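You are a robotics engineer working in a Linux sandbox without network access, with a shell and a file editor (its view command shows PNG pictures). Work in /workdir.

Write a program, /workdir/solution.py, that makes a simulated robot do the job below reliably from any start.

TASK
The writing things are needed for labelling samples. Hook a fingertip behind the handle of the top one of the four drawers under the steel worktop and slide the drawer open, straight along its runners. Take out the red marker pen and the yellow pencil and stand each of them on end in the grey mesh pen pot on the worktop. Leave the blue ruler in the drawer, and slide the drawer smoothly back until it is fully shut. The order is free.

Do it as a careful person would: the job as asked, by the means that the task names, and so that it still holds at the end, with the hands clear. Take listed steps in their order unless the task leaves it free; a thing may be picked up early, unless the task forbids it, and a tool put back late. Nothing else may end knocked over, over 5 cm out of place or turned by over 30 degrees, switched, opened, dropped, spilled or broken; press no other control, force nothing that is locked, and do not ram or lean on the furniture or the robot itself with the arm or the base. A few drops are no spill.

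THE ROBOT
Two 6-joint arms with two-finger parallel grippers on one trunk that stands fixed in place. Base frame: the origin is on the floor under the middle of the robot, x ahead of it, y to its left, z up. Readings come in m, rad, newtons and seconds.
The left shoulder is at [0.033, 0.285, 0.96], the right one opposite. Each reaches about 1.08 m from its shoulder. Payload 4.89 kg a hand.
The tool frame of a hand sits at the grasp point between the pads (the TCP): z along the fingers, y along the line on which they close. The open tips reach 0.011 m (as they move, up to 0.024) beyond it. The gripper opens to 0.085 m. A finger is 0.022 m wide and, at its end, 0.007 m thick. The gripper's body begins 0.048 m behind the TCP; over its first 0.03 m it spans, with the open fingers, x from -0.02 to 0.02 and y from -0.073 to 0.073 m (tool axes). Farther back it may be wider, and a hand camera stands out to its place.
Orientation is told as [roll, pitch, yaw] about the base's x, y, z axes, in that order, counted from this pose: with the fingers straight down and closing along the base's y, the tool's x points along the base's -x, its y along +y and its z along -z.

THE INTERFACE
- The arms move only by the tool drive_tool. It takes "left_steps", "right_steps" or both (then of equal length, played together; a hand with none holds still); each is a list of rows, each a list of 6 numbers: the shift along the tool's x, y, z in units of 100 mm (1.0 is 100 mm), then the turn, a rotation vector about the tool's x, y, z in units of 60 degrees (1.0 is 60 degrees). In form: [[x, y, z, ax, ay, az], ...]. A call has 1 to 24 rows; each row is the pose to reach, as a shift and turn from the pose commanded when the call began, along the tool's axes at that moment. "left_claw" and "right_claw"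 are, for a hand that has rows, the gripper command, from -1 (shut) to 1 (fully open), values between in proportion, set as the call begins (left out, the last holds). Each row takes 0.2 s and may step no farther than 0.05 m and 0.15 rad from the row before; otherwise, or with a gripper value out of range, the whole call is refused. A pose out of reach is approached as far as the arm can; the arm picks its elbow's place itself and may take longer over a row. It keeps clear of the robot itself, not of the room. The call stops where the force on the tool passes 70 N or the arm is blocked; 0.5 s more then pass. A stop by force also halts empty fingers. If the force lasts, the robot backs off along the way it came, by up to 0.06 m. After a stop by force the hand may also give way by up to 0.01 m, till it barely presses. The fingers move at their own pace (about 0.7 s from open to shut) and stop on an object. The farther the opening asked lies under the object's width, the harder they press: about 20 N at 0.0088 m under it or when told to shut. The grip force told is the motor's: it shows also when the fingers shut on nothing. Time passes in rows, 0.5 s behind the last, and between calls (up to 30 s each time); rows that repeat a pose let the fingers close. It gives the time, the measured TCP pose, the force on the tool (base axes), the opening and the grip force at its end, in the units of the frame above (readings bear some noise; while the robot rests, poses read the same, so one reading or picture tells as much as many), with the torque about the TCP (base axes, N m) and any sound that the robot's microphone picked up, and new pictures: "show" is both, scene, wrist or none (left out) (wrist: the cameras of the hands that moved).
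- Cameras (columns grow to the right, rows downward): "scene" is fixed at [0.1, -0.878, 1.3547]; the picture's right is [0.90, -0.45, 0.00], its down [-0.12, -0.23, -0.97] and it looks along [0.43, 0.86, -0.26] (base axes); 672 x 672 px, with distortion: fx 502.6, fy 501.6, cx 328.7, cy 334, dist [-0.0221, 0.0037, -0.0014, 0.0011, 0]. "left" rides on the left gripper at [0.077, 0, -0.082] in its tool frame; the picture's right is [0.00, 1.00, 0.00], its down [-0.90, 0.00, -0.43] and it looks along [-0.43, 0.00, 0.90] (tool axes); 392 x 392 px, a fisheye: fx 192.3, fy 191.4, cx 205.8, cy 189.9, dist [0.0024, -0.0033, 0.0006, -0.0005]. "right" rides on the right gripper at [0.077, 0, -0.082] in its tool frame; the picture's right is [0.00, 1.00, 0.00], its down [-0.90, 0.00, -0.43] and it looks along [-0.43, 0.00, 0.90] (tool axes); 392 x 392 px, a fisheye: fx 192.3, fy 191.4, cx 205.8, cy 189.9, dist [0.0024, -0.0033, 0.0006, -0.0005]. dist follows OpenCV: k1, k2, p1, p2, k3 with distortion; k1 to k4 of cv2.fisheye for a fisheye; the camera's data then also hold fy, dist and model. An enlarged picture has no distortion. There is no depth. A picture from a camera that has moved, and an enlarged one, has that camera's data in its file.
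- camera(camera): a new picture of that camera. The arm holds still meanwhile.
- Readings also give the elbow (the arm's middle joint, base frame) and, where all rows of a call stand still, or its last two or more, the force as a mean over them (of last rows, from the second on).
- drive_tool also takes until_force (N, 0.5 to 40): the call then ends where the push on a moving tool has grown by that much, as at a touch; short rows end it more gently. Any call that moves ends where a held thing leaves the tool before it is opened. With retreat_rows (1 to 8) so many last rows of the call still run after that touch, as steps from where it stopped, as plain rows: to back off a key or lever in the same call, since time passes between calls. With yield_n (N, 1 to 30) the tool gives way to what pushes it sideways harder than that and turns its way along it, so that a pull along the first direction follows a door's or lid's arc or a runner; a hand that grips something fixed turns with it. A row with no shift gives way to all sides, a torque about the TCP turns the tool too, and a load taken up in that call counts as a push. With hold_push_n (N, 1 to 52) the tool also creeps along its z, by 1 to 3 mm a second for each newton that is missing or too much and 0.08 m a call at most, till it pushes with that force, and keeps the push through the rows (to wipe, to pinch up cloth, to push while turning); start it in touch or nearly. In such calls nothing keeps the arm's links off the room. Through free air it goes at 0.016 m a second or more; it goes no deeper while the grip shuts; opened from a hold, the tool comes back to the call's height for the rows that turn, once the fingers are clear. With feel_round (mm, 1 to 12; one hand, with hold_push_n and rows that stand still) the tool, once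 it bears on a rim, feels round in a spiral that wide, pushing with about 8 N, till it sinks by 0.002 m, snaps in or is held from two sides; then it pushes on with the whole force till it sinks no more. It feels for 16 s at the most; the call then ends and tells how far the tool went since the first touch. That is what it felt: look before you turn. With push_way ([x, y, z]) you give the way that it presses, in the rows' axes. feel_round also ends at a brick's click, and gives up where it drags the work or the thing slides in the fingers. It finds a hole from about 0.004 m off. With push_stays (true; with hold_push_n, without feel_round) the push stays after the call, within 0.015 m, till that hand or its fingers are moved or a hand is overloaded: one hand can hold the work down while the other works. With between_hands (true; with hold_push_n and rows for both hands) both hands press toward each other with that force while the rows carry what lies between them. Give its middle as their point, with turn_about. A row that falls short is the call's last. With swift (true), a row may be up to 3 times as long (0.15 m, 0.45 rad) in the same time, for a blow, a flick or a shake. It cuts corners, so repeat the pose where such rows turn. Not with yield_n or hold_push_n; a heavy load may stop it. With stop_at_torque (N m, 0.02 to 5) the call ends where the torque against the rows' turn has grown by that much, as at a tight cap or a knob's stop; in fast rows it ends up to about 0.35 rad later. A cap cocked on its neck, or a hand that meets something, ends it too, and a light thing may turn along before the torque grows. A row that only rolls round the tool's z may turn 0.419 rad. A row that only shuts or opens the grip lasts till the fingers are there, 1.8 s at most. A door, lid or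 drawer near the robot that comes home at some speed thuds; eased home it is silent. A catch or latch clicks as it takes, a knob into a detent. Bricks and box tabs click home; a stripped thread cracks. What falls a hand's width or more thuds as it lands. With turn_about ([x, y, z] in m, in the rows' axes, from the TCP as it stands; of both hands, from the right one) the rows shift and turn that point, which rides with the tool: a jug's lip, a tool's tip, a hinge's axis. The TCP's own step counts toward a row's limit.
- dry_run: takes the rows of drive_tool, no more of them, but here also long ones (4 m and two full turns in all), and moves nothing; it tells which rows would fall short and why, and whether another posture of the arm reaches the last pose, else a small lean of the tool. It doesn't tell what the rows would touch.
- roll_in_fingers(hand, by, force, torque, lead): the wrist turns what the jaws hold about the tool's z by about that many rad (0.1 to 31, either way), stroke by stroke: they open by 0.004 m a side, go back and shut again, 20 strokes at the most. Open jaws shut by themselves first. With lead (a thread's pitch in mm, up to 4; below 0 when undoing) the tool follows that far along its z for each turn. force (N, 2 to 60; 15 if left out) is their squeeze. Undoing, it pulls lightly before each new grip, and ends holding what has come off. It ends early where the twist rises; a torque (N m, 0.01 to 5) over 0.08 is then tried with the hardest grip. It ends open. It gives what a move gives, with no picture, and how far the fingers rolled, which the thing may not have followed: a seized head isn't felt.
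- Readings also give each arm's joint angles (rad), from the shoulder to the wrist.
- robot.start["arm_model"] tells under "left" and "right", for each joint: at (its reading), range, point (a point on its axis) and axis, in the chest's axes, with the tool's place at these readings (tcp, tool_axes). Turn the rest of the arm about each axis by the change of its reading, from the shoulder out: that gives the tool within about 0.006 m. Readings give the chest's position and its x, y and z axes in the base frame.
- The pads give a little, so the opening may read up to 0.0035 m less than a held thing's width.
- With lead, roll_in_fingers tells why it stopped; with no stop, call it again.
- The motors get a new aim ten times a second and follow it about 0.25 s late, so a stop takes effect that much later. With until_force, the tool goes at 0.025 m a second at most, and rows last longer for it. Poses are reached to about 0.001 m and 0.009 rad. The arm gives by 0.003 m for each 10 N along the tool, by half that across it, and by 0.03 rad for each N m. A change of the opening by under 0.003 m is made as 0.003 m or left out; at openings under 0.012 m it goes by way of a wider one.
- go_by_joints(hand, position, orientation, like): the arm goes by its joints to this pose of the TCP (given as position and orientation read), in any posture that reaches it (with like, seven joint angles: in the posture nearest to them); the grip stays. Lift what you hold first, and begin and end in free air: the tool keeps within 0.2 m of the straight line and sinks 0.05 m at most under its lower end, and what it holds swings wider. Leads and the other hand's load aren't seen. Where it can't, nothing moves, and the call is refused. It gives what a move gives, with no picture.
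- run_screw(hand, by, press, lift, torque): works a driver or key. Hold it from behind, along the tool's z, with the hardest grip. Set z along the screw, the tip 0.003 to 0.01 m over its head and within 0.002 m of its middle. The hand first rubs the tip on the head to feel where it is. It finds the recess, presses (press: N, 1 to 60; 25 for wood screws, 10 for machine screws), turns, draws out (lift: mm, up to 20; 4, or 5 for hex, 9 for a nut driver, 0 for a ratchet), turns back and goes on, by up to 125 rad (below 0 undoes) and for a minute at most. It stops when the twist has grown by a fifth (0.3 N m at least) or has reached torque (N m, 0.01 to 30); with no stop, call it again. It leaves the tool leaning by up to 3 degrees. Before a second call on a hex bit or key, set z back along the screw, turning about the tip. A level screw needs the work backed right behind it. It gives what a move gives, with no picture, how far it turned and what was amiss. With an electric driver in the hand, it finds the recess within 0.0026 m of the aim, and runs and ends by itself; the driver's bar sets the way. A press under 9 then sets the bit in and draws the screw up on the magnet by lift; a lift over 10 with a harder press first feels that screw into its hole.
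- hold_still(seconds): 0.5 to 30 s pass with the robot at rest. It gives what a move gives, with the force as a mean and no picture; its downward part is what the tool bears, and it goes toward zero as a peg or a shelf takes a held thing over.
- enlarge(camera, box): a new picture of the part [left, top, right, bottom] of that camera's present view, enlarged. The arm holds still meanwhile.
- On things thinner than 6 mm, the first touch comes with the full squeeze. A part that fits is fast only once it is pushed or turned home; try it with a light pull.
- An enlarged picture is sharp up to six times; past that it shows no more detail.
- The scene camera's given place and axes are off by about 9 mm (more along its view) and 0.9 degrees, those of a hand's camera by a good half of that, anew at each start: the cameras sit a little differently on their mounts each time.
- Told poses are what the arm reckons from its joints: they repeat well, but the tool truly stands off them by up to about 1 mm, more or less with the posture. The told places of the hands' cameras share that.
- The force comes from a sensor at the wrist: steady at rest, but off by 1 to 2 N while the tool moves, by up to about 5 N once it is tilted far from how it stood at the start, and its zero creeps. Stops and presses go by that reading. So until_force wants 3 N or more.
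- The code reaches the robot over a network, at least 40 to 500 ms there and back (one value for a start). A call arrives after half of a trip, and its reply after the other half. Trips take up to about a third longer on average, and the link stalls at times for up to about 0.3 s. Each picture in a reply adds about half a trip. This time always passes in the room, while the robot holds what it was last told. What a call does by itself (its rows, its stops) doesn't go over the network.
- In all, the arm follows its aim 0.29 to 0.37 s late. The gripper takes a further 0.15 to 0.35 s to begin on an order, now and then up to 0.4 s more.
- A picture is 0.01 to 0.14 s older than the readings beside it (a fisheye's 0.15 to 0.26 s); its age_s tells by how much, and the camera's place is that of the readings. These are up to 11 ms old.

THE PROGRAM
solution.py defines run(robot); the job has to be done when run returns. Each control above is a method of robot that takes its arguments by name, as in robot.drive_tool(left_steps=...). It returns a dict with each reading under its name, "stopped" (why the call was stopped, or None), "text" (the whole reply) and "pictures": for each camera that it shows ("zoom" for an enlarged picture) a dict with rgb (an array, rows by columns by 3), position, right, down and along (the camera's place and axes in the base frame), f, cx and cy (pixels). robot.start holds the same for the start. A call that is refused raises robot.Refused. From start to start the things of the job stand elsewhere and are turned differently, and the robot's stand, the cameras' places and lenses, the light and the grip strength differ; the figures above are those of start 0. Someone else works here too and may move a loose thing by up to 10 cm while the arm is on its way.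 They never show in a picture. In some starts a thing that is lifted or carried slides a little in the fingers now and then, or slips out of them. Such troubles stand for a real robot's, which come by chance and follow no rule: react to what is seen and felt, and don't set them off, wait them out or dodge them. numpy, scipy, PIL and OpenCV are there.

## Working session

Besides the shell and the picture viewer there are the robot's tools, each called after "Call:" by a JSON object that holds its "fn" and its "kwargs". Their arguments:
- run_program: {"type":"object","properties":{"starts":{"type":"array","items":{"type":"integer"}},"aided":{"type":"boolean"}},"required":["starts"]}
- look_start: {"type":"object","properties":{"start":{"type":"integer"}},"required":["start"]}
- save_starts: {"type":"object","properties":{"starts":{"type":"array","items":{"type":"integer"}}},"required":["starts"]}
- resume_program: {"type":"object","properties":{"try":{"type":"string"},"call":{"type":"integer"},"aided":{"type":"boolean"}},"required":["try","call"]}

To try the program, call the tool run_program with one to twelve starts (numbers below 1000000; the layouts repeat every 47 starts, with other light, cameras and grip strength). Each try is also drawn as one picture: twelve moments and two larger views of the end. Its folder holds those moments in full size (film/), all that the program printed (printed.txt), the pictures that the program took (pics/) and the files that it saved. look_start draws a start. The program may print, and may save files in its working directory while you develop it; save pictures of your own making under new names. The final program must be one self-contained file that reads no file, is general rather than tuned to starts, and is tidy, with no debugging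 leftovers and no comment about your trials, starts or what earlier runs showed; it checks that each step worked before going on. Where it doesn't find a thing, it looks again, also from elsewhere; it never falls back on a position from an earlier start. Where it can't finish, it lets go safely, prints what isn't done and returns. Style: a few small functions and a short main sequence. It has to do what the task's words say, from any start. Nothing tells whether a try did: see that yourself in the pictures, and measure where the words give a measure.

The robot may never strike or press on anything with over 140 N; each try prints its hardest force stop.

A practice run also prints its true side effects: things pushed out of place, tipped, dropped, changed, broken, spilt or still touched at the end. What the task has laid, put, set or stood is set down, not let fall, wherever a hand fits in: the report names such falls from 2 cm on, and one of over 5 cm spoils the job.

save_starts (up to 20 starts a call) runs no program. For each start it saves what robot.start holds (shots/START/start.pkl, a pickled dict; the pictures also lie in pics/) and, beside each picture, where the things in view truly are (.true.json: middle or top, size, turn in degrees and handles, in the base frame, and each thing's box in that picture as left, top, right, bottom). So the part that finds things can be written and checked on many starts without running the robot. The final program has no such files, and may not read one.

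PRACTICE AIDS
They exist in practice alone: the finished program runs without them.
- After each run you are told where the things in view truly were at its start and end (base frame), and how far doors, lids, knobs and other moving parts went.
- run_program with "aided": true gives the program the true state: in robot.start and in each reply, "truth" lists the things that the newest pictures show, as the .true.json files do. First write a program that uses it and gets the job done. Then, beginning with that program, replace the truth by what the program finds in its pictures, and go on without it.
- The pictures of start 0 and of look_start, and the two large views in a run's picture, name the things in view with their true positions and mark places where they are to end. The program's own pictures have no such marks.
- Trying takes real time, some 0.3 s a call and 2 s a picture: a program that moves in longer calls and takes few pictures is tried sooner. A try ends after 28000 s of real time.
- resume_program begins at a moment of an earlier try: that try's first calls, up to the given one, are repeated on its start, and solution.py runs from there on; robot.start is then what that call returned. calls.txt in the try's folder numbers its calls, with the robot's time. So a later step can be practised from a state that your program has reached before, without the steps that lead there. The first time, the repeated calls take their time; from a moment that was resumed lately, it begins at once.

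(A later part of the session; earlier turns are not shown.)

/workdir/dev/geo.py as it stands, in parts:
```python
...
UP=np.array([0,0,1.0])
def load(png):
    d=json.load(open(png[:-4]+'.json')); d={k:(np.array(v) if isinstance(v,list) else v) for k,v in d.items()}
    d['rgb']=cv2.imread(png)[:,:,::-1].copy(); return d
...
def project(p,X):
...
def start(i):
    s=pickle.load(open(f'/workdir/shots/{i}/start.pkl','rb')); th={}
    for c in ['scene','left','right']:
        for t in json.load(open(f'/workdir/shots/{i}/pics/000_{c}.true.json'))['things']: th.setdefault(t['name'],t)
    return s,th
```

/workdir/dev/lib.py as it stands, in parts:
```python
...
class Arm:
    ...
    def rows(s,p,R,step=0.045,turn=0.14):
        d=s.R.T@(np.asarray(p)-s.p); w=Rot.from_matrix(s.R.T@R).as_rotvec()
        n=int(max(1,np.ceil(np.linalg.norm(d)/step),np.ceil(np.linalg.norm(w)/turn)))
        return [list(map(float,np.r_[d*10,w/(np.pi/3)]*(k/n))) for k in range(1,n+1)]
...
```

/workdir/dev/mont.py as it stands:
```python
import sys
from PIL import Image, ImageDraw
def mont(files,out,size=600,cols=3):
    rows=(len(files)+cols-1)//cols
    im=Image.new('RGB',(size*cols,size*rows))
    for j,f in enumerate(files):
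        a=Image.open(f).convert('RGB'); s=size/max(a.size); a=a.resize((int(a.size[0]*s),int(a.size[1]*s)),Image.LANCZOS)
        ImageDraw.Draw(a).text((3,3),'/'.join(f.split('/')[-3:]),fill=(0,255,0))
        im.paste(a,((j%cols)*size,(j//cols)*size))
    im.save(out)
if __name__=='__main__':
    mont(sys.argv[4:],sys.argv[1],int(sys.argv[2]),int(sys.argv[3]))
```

```bash
cd /workdir; d=$(ls -d runs/*_start0 | tail -1); head -c 3500 $d/printed.txt; python3 dev/mont.py /tmp/m.png 560 2 $d/pics/*zoom.png
```

```text
go right [ 0.44 -0.61  1.33] -> [ 0.4397 -0.6105  1.3297] F [0.0, 0.7, 0.1] gap 0.0852 stop None t 3.0
DRY left hand would fall short: row 2, 3, 4 (row 2: joint 3 at its end (1 is at the shoulder); short by 0.461 m and 0.0 rad; no clear posture reaches the last pose from here) {'stopped': None, 'left hand would fall short': 'row 2, 3, 4 (row 2: joint 3 at its end (1 is at the shoulder); short by 0.461 m and 0.0 rad; no clear posture reaches the last pose from here)'}
DRY every row is in reach {'stopped': None, 'every row is in reach': ''}
time: 6.0
left_position: [0.7638, 0.2121, 1.2498]
left_orientation: [0.0, -0.005, 0.002]
left_wrist_force: [-0.6, -0.2, 0.3]
left_ft_torque: [0.02, -0.06, 0.0]
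left_finger_gap: 0.0852
left_finger_force: 0.1
left_joint angles: [0.103, 0.853, 0.0, 0.019, 0.876, 1.571, 0.105]
left_elbow: [0.3779, 0.379 {'stopped': None, 'time': 6.0, 'left hand out of reach, approached as far as the arm can': 'row 9 (row 9: joint 3 at its end (1 is at the shoulder); short by 0.021 m and 0.0 rad)', "left joints allow a turn about the tool's z of": [3.142, -2.967]} [0.7638, 0.2121, 1.2498]
{'stopped': None, 'time': 8.0, "left joints allow a turn about the tool's z of": [3.142, -2.793]} [0.5633, 0.2126, 1.2489]
go left [0.6413 0.164  1.0574] -> [0.6415 0.1631 1.0582] F [0.5, -0.6, 0.6] gap 0.0401 stop None t 11.3
go left [0.6413 0.164  0.8574] -> [0.6412 0.1636 0.8568] F [0.5, -0.7, 0.6] gap 0.0401 stop None t 13.1
go left [0.7216 0.164  0.8011] -> [0.7224 0.1649 0.8011] F [0.2, -1.1, 0.9] gap 0.0401 stop None t 17.8
go left [0.7187 0.164  0.797 ] -> [0.718  0.1634 0.7975] F [0.8, -1.0, 0.7] gap 0.0401 stop None t 19.1
[0.7141, 0.1637, 0.7987] [6.4, -0.9, 3.6] 0.0006 {'stopped': None, 'time': 20.2, "left joints allow a turn about the tool's z of": [1.571, -4.363]}
[0.7096, 0.1639, 0.8001] [11.0, -0.9, 6.4] 0.0017 {'stopped': None, 'time': 21.5, "left joints allow a turn about the tool's z of": [1.571, -4.363]}
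[0.7054, 0.1638, 0.8014] [16.1, -2.0, 9.5] 0.0028 {'stopped': None, 'time': 23.4, "left joints allow a turn about the tool's z of": [1.571, -4.363]}
[0.6995, 0.1638, 0.8021] [15.1, 0.1, 10.7] 0.0077 {'stopped': None, 'time': 24.6, "left joints allow a turn about the tool's z of": [1.571, -4.363]}
[0.692, 0.1638, 0.8019] [10.5, -0.1, 11.2] 0.0154 {'stopped': None, 'time': 25.8, "left joints allow a turn about the tool's z of": [1.571, -4.363]}
[0.6844, 0.1639, 0.8025] [7.4, -1.0, 10.9] 0.0229 {'stopped': None, 'time': 27.1, "left joints allow a turn about the tool's z of": [1.571, -4.363]}
[0.6783, 0.1637, 0.8021] [7.7, -1.7, 11.0] 0.0289 {'stopped': None, 'time': 28.3, "left joints allow a turn about the tool's z of": [1.571, -4.363]}
[0.6724, 0.1638, 0.8021] [7.3, -1.0, 11.8] 0.0351 {'stopped': None, 'time': 29.5, "left joints allow a turn about the tool's z of": [1.571, -4.363]}
go left [0.6275 0.164  0.7991] -> [0.6278 0.1636 0.8043] F [7.0, -0.7, 19.3] gap 0.0449 stop None t 30.8
go left [0.6067 0.164  0.8014] -> [0.6059 0.1641 0.7975] F [5.4, -0.2, 8.8] gap 0.0427 stop None t 32.0
go left [0.5762 0.164  0.805 ] -> [0.5763 0.1642 0.8021] F [5.5, -1.2, 2.7] gap 0.0415 stop None t 33.2
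go left [0.5474 0.164  0.8988] -> [0.5456 0.1648 0.898 ] F [0.6, -0.1, 0.6] gap 0.0403 stop None t 35.3
go left [0.5153 0.164  0.8951] -> [0.5154 0.1641 0.8949] F [0.8, -0.2, 1.2] gap 0.0 stop None t 38.5
go left [0.5505 0.164  0.8079] -> [0.5504 0.1638 0.8078] F [0.3, -0.3, 1.0] gap 0.0 stop None t 40.0
go left [0.6505 0.164  0.8079] -
```

View /tmp/m.png

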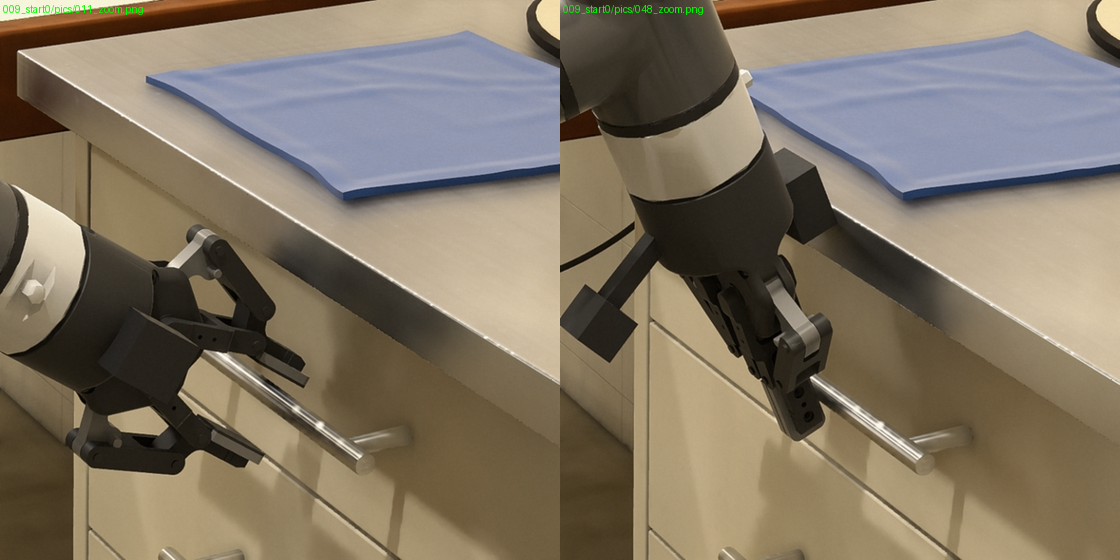

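```bash
cd /workdir; cat > dev/t_cal.py <<'EOF'
import sys;sys.path.insert(0,'dev')
from geo import *
DOWN=np.diag([-1.,1,-1])
def toolcam(s,side):
    R=Rot.from_euler('xyz',s[side+'_orientation']).as_matrix()@DOWN;p=np.array(s[side+'_position'])
    c=dict(s['pictures'][side]);c['position']=R.T@(c['position']-p)
    for k in('right','down','along'):c[k]=R.T@c[k]
    return c
if __name__=='__main__':
    # mean picture of the fingers on the plane x=0.011 and as seen by a pinhole along tool z
    acc=[];
    for i in range(47):
        s,_=start(i)
        for side in('left','right'):
            c=toolcam(s,side)
            ys=np.arange(-0.075,0.075,0.0002);zs=np.arange(0.035,-0.04,-0.0002)
            X=np.stack(np.broadcast_arrays(0.011,ys[None,:],zs[:,None]),-1);uv=project(c,X).astype(np.float32)
            acc.append(cv2.remap(c['rgb'],uv[...,0],uv[...,1],cv2.INTER_CUBIC))
    ims=[acc[0],acc[5],acc[12],np.median(acc,0).astype(np.uint8)]
    out=[]
    for im in ims:
        im=(255*(im/255.)**0.6).astype(np.uint8)
        for sg in(-1,1):
            P=np.array([[0.0426,-0.0265],[0.0426,0.011],[0.0496,0.011],[0.0496,-0.0265]])*[sg,1]
            cv2.polylines(im,[np.c_[(P[:,0]+0.075)/0.0002,(0.035-P[:,1])/0.0002].astype(np.int32)],True,(0,255,0))
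        out.append(im)
    cv2.imwrite('/tmp/m.png',np.vstack([np.hstack(out[:2]),np.hstack(out[2:])])[:,:,::-1])
    print(toolcam(s,'left')['position'],toolcam(s,'left')['along'])
EOF
python3 dev/t_cal.py
```

```text
[ 0.07660025 -0.000211   -0.08209974] [-4.30698939e-01  8.43401494e-04  9.02400118e-01]
```

View /tmp/m.png

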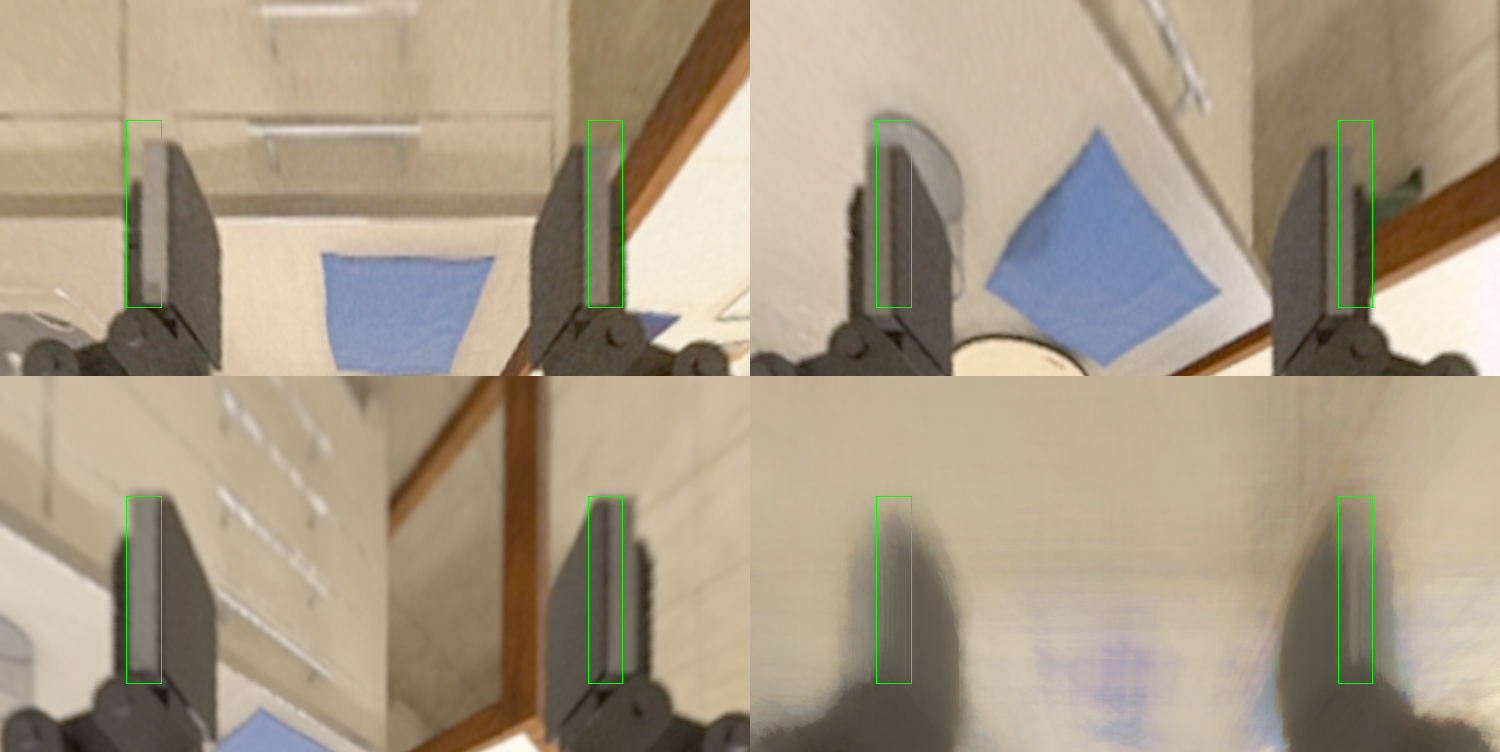

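```bash
cd /workdir; cat > dev/vis.py <<'EOF'
import numpy as np, cv2, itertools
from scipy import ndimage, optimize
from geo import project, UP
BAR_Z=0.805; BAR_PITCH=0.1455; BAR_LENGTH=0.2; BAR_RADIUS=0.006; WORKTOP_Z=0.91

def sample(image, pixels):
    return ndimage.map_coordinates(image, [pixels[...,1], pixels[...,0]], order=1, mode='nearest')

def grid(*ranges):
    return np.stack(np.meshgrid(*ranges, indexing='ij'), -1)

def best_offset(score, size, steps):
    """Offset that maximises score(offsets), by a grid search that narrows round the best so far."""
    best, size = np.zeros(len(size)), np.array(size, float)
    for count in steps:
        trials = best + grid(*[np.linspace(-s, s, count) for s in size]).reshape(-1, len(size))
        values = score(trials)
        best, size = trials[np.argmax(values)], size * 2.5 / (count - 1)
    return best, values.max()

def mount_error(picture, p, R):
    light = np.log(cv2.GaussianBlur(picture['rgb'].max(2).astype(np.float32), (0,0), 0.6) + 25)
    inside, outside = [], []
    for s in (-1, 1):
        y = s*0.0426
        for a, b, out, n in (([0.011,y+s*0.001,0.011],[0.011,y+s*0.005,0.011],[0,0,1],5),
                          ([0.008,y,0.011],[-0.008,y,0.011],[0,-s*0.7,0.7],12),
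                          ([-0.011,y,0.007],[-0.011,y,-0.022],[0,-s,0],12)):
            edge = np.linspace(a,b,n)
            inside.append(edge-np.array(out)*0.0007); outside.append(edge+np.array(out)*0.0007)
    inside, outside = np.vstack(inside), np.vstack(outside)
    def score(shifts):
        at = lambda pts: sample(light, project(picture, p + (pts - shifts[:,None]) @ R.T))
        return np.tanh((at(outside)-at(inside))*1.0).mean(1)
    return best_offset(score, [0.011]*3, (23, 9, 9))

def rectify(picture, points):
    pixels = project(picture, points).astype(np.float32)
    image = cv2.remap(picture['rgb'].astype(np.float32), pixels[...,0], pixels[...,1], cv2.INTER_LINEAR, borderMode=cv2.BORDER_REPLICATE)
    return image

def find_handles(pictures, cell=0.004):
    xy = grid(np.arange(0.25,1.35,cell), np.arange(-1.0,0.8,cell))
    curves=[]
    for picture in pictures:
        for k in range(4):
            pts = np.dstack([xy, np.full(xy.shape[:2], BAR_Z-k*BAR_PITCH)])
            g = np.log(rectify(picture, pts).mean(2)+20)
            curves.append([ndimage.gaussian_filter(g, 1.0, order=o) for o in ((2,0),(1,1),(0,2))])
    curves=np.array(curves,np.float32)
    k = grid(np.arange(-45,46)*cell, np.arange(-45,46)*cell)
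    res=[]
    for yaw in np.radians(np.arange(-90,90,3)):
        c,s=np.cos(yaw),np.sin(yaw)
        across=np.abs(curves[:,0]*c*c+2*curves[:,1]*c*s+curves[:,2]*s*s)
        along=np.abs(curves[:,0]*s*s-2*curves[:,1]*c*s+curves[:,2]*c*c)
        ridge=np.clip(across-along,0,0.03).mean(0).astype(np.float32)
        a,b=k@[c,s],np.abs(k@[-s,c])
        on=np.exp(-(a/0.008)**2/2)*(b<0.1); off=np.exp(-(a/0.008)**2/2)*(b>0.115)*(b<0.17)+np.exp(-((np.abs(a)-0.035)/0.006)**2/2)*(b<0.1)*0.3
        m=cv2.filter2D(ridge,-1,(on/on.sum()-off/off.sum()).astype(np.float32))
        res.append(m)
    res=np.array(res); i,a,b=np.unravel_index(res.argmax(),res.shape)
    far=np.linalg.norm(xy-xy[a,b],axis=-1)>0.15
    return xy[a,b], np.radians(-90+3*i), res.max(), res[:,far].max()
EOF
cat > dev/t_cal2.py <<'EOF'
import sys,time;sys.path.insert(0,'dev')
from geo import *; from vis import *
DOWN=np.diag([-1.,1,-1]);E=[];cal={}
for i in range(47):
    s,th=start(i);pics=[];line=''
    for side in('left','right'):
        R=Rot.from_euler('xyz',s[side+'_orientation']).as_matrix()@DOWN;p=np.array(s[side+'_position'])
        e,v=mount_error(s['pictures'][side],p,R);E.append(np.r_[e*1000,v]);cal[i,side]=e
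        c=dict(s['pictures'][side]);c['position']=c['position']+R@e;pics.append(c)
    d=th['top sink unit drawer'];t=time.time()
    xy,yaw,sc,sc2=find_handles(pics)
    print(i,np.round((xy-d['handles'][0][:2])*1000),round(np.degrees(yaw-np.arctan2(-d['axis'][1],-d['axis'][0]))),'%.4f %.4f'%(sc,sc2),end=' | ' if i%3<2 else '\n')
E=np.array(E);print(time.time()-t,E.mean(0),E.std(0),E.min(0),E.max(0));pickle.dump(cal,open('dev/cal.pkl','wb'))
EOF
timeout 550 python3 dev/t_cal2.py
```

```text
0 [ 4. -8.] 0 0.0138 0.0117 | 1 [-290.  374.] -15 0.0115 0.0108 | 2 [ 3. -3.] 0 0.0109 0.0090
3 [ 2. -6.] 0 0.0117 0.0112 | 4 [222. 176.] -33 0.0113 0.0110 | 5 [-4. -4.] 0 0.0155 0.0130
6 [ 71. 476.] -6 0.0125 0.0108 | 7 [  0. -12.] 0 0.0167 0.0112 | 8 [-4. -4.] 0 0.0126 0.0105
9 [ 0. -2.] 0 0.0121 0.0116 | 10 [-294.  362.] -21 0.0142 0.0116 | 11 [-290.  350.] 12 0.0151 0.0109
12 [-310.  326.] -24 0.0126 0.0103 | 13 [-2. -2.] 0 0.0145 0.0129 | 14 [-288.  340.] -15 0.0159 0.0144
15 [ 84. 396.] -12 0.0122 0.0108 | 16 [ 71. 401.] -9 0.0123 0.0102 | 17 [-2. -6.] 0 0.0121 0.0115
18 [-6.  2.] 0 0.0150 0.0145 | 19 [-294.  342.] -21 0.0144 0.0130 | 20 [-8. -4.] 0 0.0147 0.0135
21 [-14.   6.] 0 0.0145 0.0131 | 22 [-300.  356.] -18 0.0146 0.0119 | 23 [-2. -4.] 0 0.0156 0.0112
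24 [-10.  -2.] -3 0.0130 0.0115 | 25 [4. 0.] 0 0.0144 0.0115 | 26 [  0. -18.] 0 0.0136 0.0105
27 [2. 2.] 0 0.0148 0.0099 | 28 [-2.  2.] 0 0.0144 0.0098 | 29 [0. 0.] 0 0.0173 0.0124
30 [-4. -8.] 0 0.0166 0.0116 | 31 [-6. -6.] 0 0.0147 0.0127 | 32 [4. 4.] 0 0.0144 0.0135
33 [-2.  2.] 0 0.0143 0.0137 | 34 [ 0. -8.] 0 0.0173 0.0107 | 35 [ 63. 469.] -12 0.0125 0.0120
36 [ 4. -2.] 0 0.0113 0.0112 | 37 [-294.  382.] -12 0.0142 0.0127 | 38 [-2. -6.] 0 0.0151 0.0120
39 [ 68. 486.] 0 0.0087 0.0080 | 40 [-2. -2.] -3 0.0126 0.0120 | 41 [-6. -6.] 3 0.0132 0.0116
42 [0. 8.] -3 0.0115 0.0112 | 43 [-4.  4.] 0 0.0135 0.0098 | 44 [-6.  2.] 0 0.0139 0.0138
45 [-60. 356.] -21 0.0117 0.0111 | 46 [0. 0.] -3 0.0116 0.0104 | 1.246626377105713 [-1.3078873   0.74621842  1.672249    0.40981135] [3.77533719 3.19292801 5.17464325 0.05219584] [ -9.41015625  -8.         -10.640625     0.22998902] [11.01953125  6.6875     12.25        0.5623883 ]
```

```bash
cd /workdir; python3 - <<'EOF'
s=open('dev/vis.py').read()
a=s.index("def find_handles")
s=s[:a]+'''def find_handles(pictures, cell=0.005):
    xy = grid(np.arange(0.25,1.35,cell), np.arange(-1.0,0.8,cell))
    blue = np.array([[np.log(rectify(picture, np.dstack([xy, np.full(xy.shape[:2], BAR_Z-k*BAR_PITCH)]))[...,2]+25)
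                      for picture in pictures] for k in range(4)], np.float32)
    k = grid(np.arange(-35,36)*cell, np.arange(-35,36)*cell)
    res=[]
    for yaw in np.radians(np.arange(-90,90,3)):
        c,s=np.cos(yaw),np.sin(yaw)
        a,b=k@[c,s],np.abs(k@[-s,c])
        on=np.exp(-(a/0.008)**2/2)*(b<0.1); off=np.exp(-(a/0.008)**2/2)*(b>0.115)*(b<0.17)
        kern=(on/on.sum()-off/off.sum()).astype(np.float32)
        total=0
        for views in blue:
            ridge=0
            for g in views:
                sh=lambda d: cv2.warpAffine(g,np.array([[1,0,d*s/cell],[0,1,d*c/cell]]),g.shape[::-1],borderMode=cv2.BORDER_REPLICATE)
                ridge=ridge+np.clip(g-np.maximum(sh(0.012),sh(-0.012)),0,0.2)
            total=total+np.log(np.maximum(cv2.filter2D(ridge,-1,kern),0)+0.01)
        res.append(np.exp(total/4)-0.01)
    res=np.array(res); i,a,b=np.unravel_index(res.argmax(),res.shape)
    far=np.linalg.norm(xy-xy[a,b],axis=-1)>0.15
    return xy[a,b], np.radians(-90+3*i), res.max(), res[:,far].max()
'''
open('dev/vis.py','w').write(s)
EOF
timeout 550 python3 dev/t_cal2.py
```

```text
0 [ 5. -4.] 3 0.0844 0.0281 | 1 [ 0. -4.] 0 0.0705 0.0218 | 2 [ 2. -4.] 0 0.0926 0.0200
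3 [5. 1.] 3 0.0533 0.0310 | 4 [1. 1.] 3 0.0747 0.0158 | 5 [-5. -4.] 3 0.0788 0.0261
6 [0. 1.] -3 0.0848 0.0246 | 7 [ 0. -4.] 0 0.1097 0.0240 | 8 [-5.  1.] 0 0.0616 0.0254
9 [ 0. -4.] 0 0.0853 0.0281 | 10 [0. 6.] 0 0.0681 0.0228 | 11 [ 0. -4.] -3 0.0815 0.0344
12 [-10.   6.] 3 0.0397 0.0255 | 13 [0. 6.] 0 0.0840 0.0297 | 14 [5. 6.] 0 0.0856 0.0237
15 [-4. -4.] 0 0.0951 0.0268 | 16 [0. 5.] 0 0.0784 0.0264 | 17 [0. 1.] 0 0.0816 0.0203
18 [-5.  1.] 0 0.0865 0.0273 | 19 [ 5. -4.] 0 0.0847 0.0290 | 20 [-10.   1.] 0 0.0669 0.0195
21 [-10.   6.] 3 0.0791 0.0274 | 22 [-5.  1.] 3 0.0557 0.0321 | 23 [0. 1.] 0 0.1004 0.0278
24 [-5. -4.] -3 0.0707 0.0336 | 25 [5. 1.] 0 0.0749 0.0272 | 26 [  5. -14.] 0 0.0547 0.0191
27 [5. 1.] 3 0.0872 0.0249 | 28 [-5.  6.] 0 0.0934 0.0222 | 29 [0. 1.] 0 0.1195 0.0218
30 [-5. -4.] 0 0.0993 0.0202 | 31 [-5. -4.] 3 0.0678 0.0237 | 32 [5. 1.] 0 0.0790 0.0200
33 [0. 6.] 0 0.1093 0.0241 | 34 [ 0. -4.] 0 0.1102 0.0247 | 35 [ 0. -3.] 0 0.0833 0.0366
36 [5. 6.] 0 0.0593 0.0178 | 37 [0. 1.] 3 0.0727 0.0215 | 38 [5. 1.] 0 0.0652 0.0335
39 [2. 1.] 0 0.0784 0.0259 | 40 [ 0. -4.] 0 0.0714 0.0226 | 41 [-5. -9.] 6 0.0714 0.0234
42 [5. 6.] -3 0.0581 0.0239 | 43 [-5. -4.] 0 0.0807 0.0168 | 44 [5. 1.] 0 0.0638 0.0236
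45 [4. 1.] 0 0.0816 0.0284 | 46 [5. 1.] 0 0.0843 0.0270 | 1.4454176425933838 [-1.3078873   0.74621842  1.672249    0.40981135] [3.77533719 3.19292801 5.17464325 0.05219584] [ -9.41015625  -8.         -10.640625     0.22998902] [11.01953125  6.6875     12.25        0.5623883 ]
```

```bash
cd /workdir; cat > dev/t_h.py <<'EOF'
import sys,time;sys.path.insert(0,'dev')
from geo import *; from vis import *
DOWN=np.diag([-1.,1,-1]);cal=pickle.load(open('dev/cal.pkl','rb'));rows=[]
for i in range(12):
    s,th=start(i);d=th['top sink unit drawer'];h=np.array(d['handles'][0]);u=-np.array(d['axis']);u/=np.linalg.norm(u);v=np.cross(UP,u)
    log=pickle.load(open(f'runs/006_start{i}/log.pkl','rb'));row=[]
    for r in log[:2]:
        side=r['side'];c=dict(list(r['pictures'].values())[0])
        ax=np.c_[c['right'],c['down'],c['along']];R=ax@np.array([[0,1,0],[-0.9026,0,-0.4305],[-0.4305,0,0.9026]])
        c['position']=c['position']+R@cal[i,side]
        for centre in ([h,h+UP*0.105] if r['tag']=='front' else [h]):
            ray=centre-c['position'];ray-=v*(ray@v);ray/=np.linalg.norm(ray);n=np.cross(ray,v)
            g=grid(np.arange(-0.025,0.025,0.0005),np.arange(-0.13,0.13,0.0005))
            im=rectify(c,centre+g[...,:1]*n+g[...,1:]*v).astype(np.uint8)
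            for a in ((38,62) if centre[2]<0.85 else (50,)): im[a,::8]=(0,255,0)
            im[::4,60]=im[::4,460]=(0,255,0)
            row.append(im)
    rows.append(np.hstack(row))
cv2.imwrite('/tmp/m.png',np.vstack(rows)[:,:,::-1])
EOF
python3 dev/t_h.py
```

```text
(no output)
```

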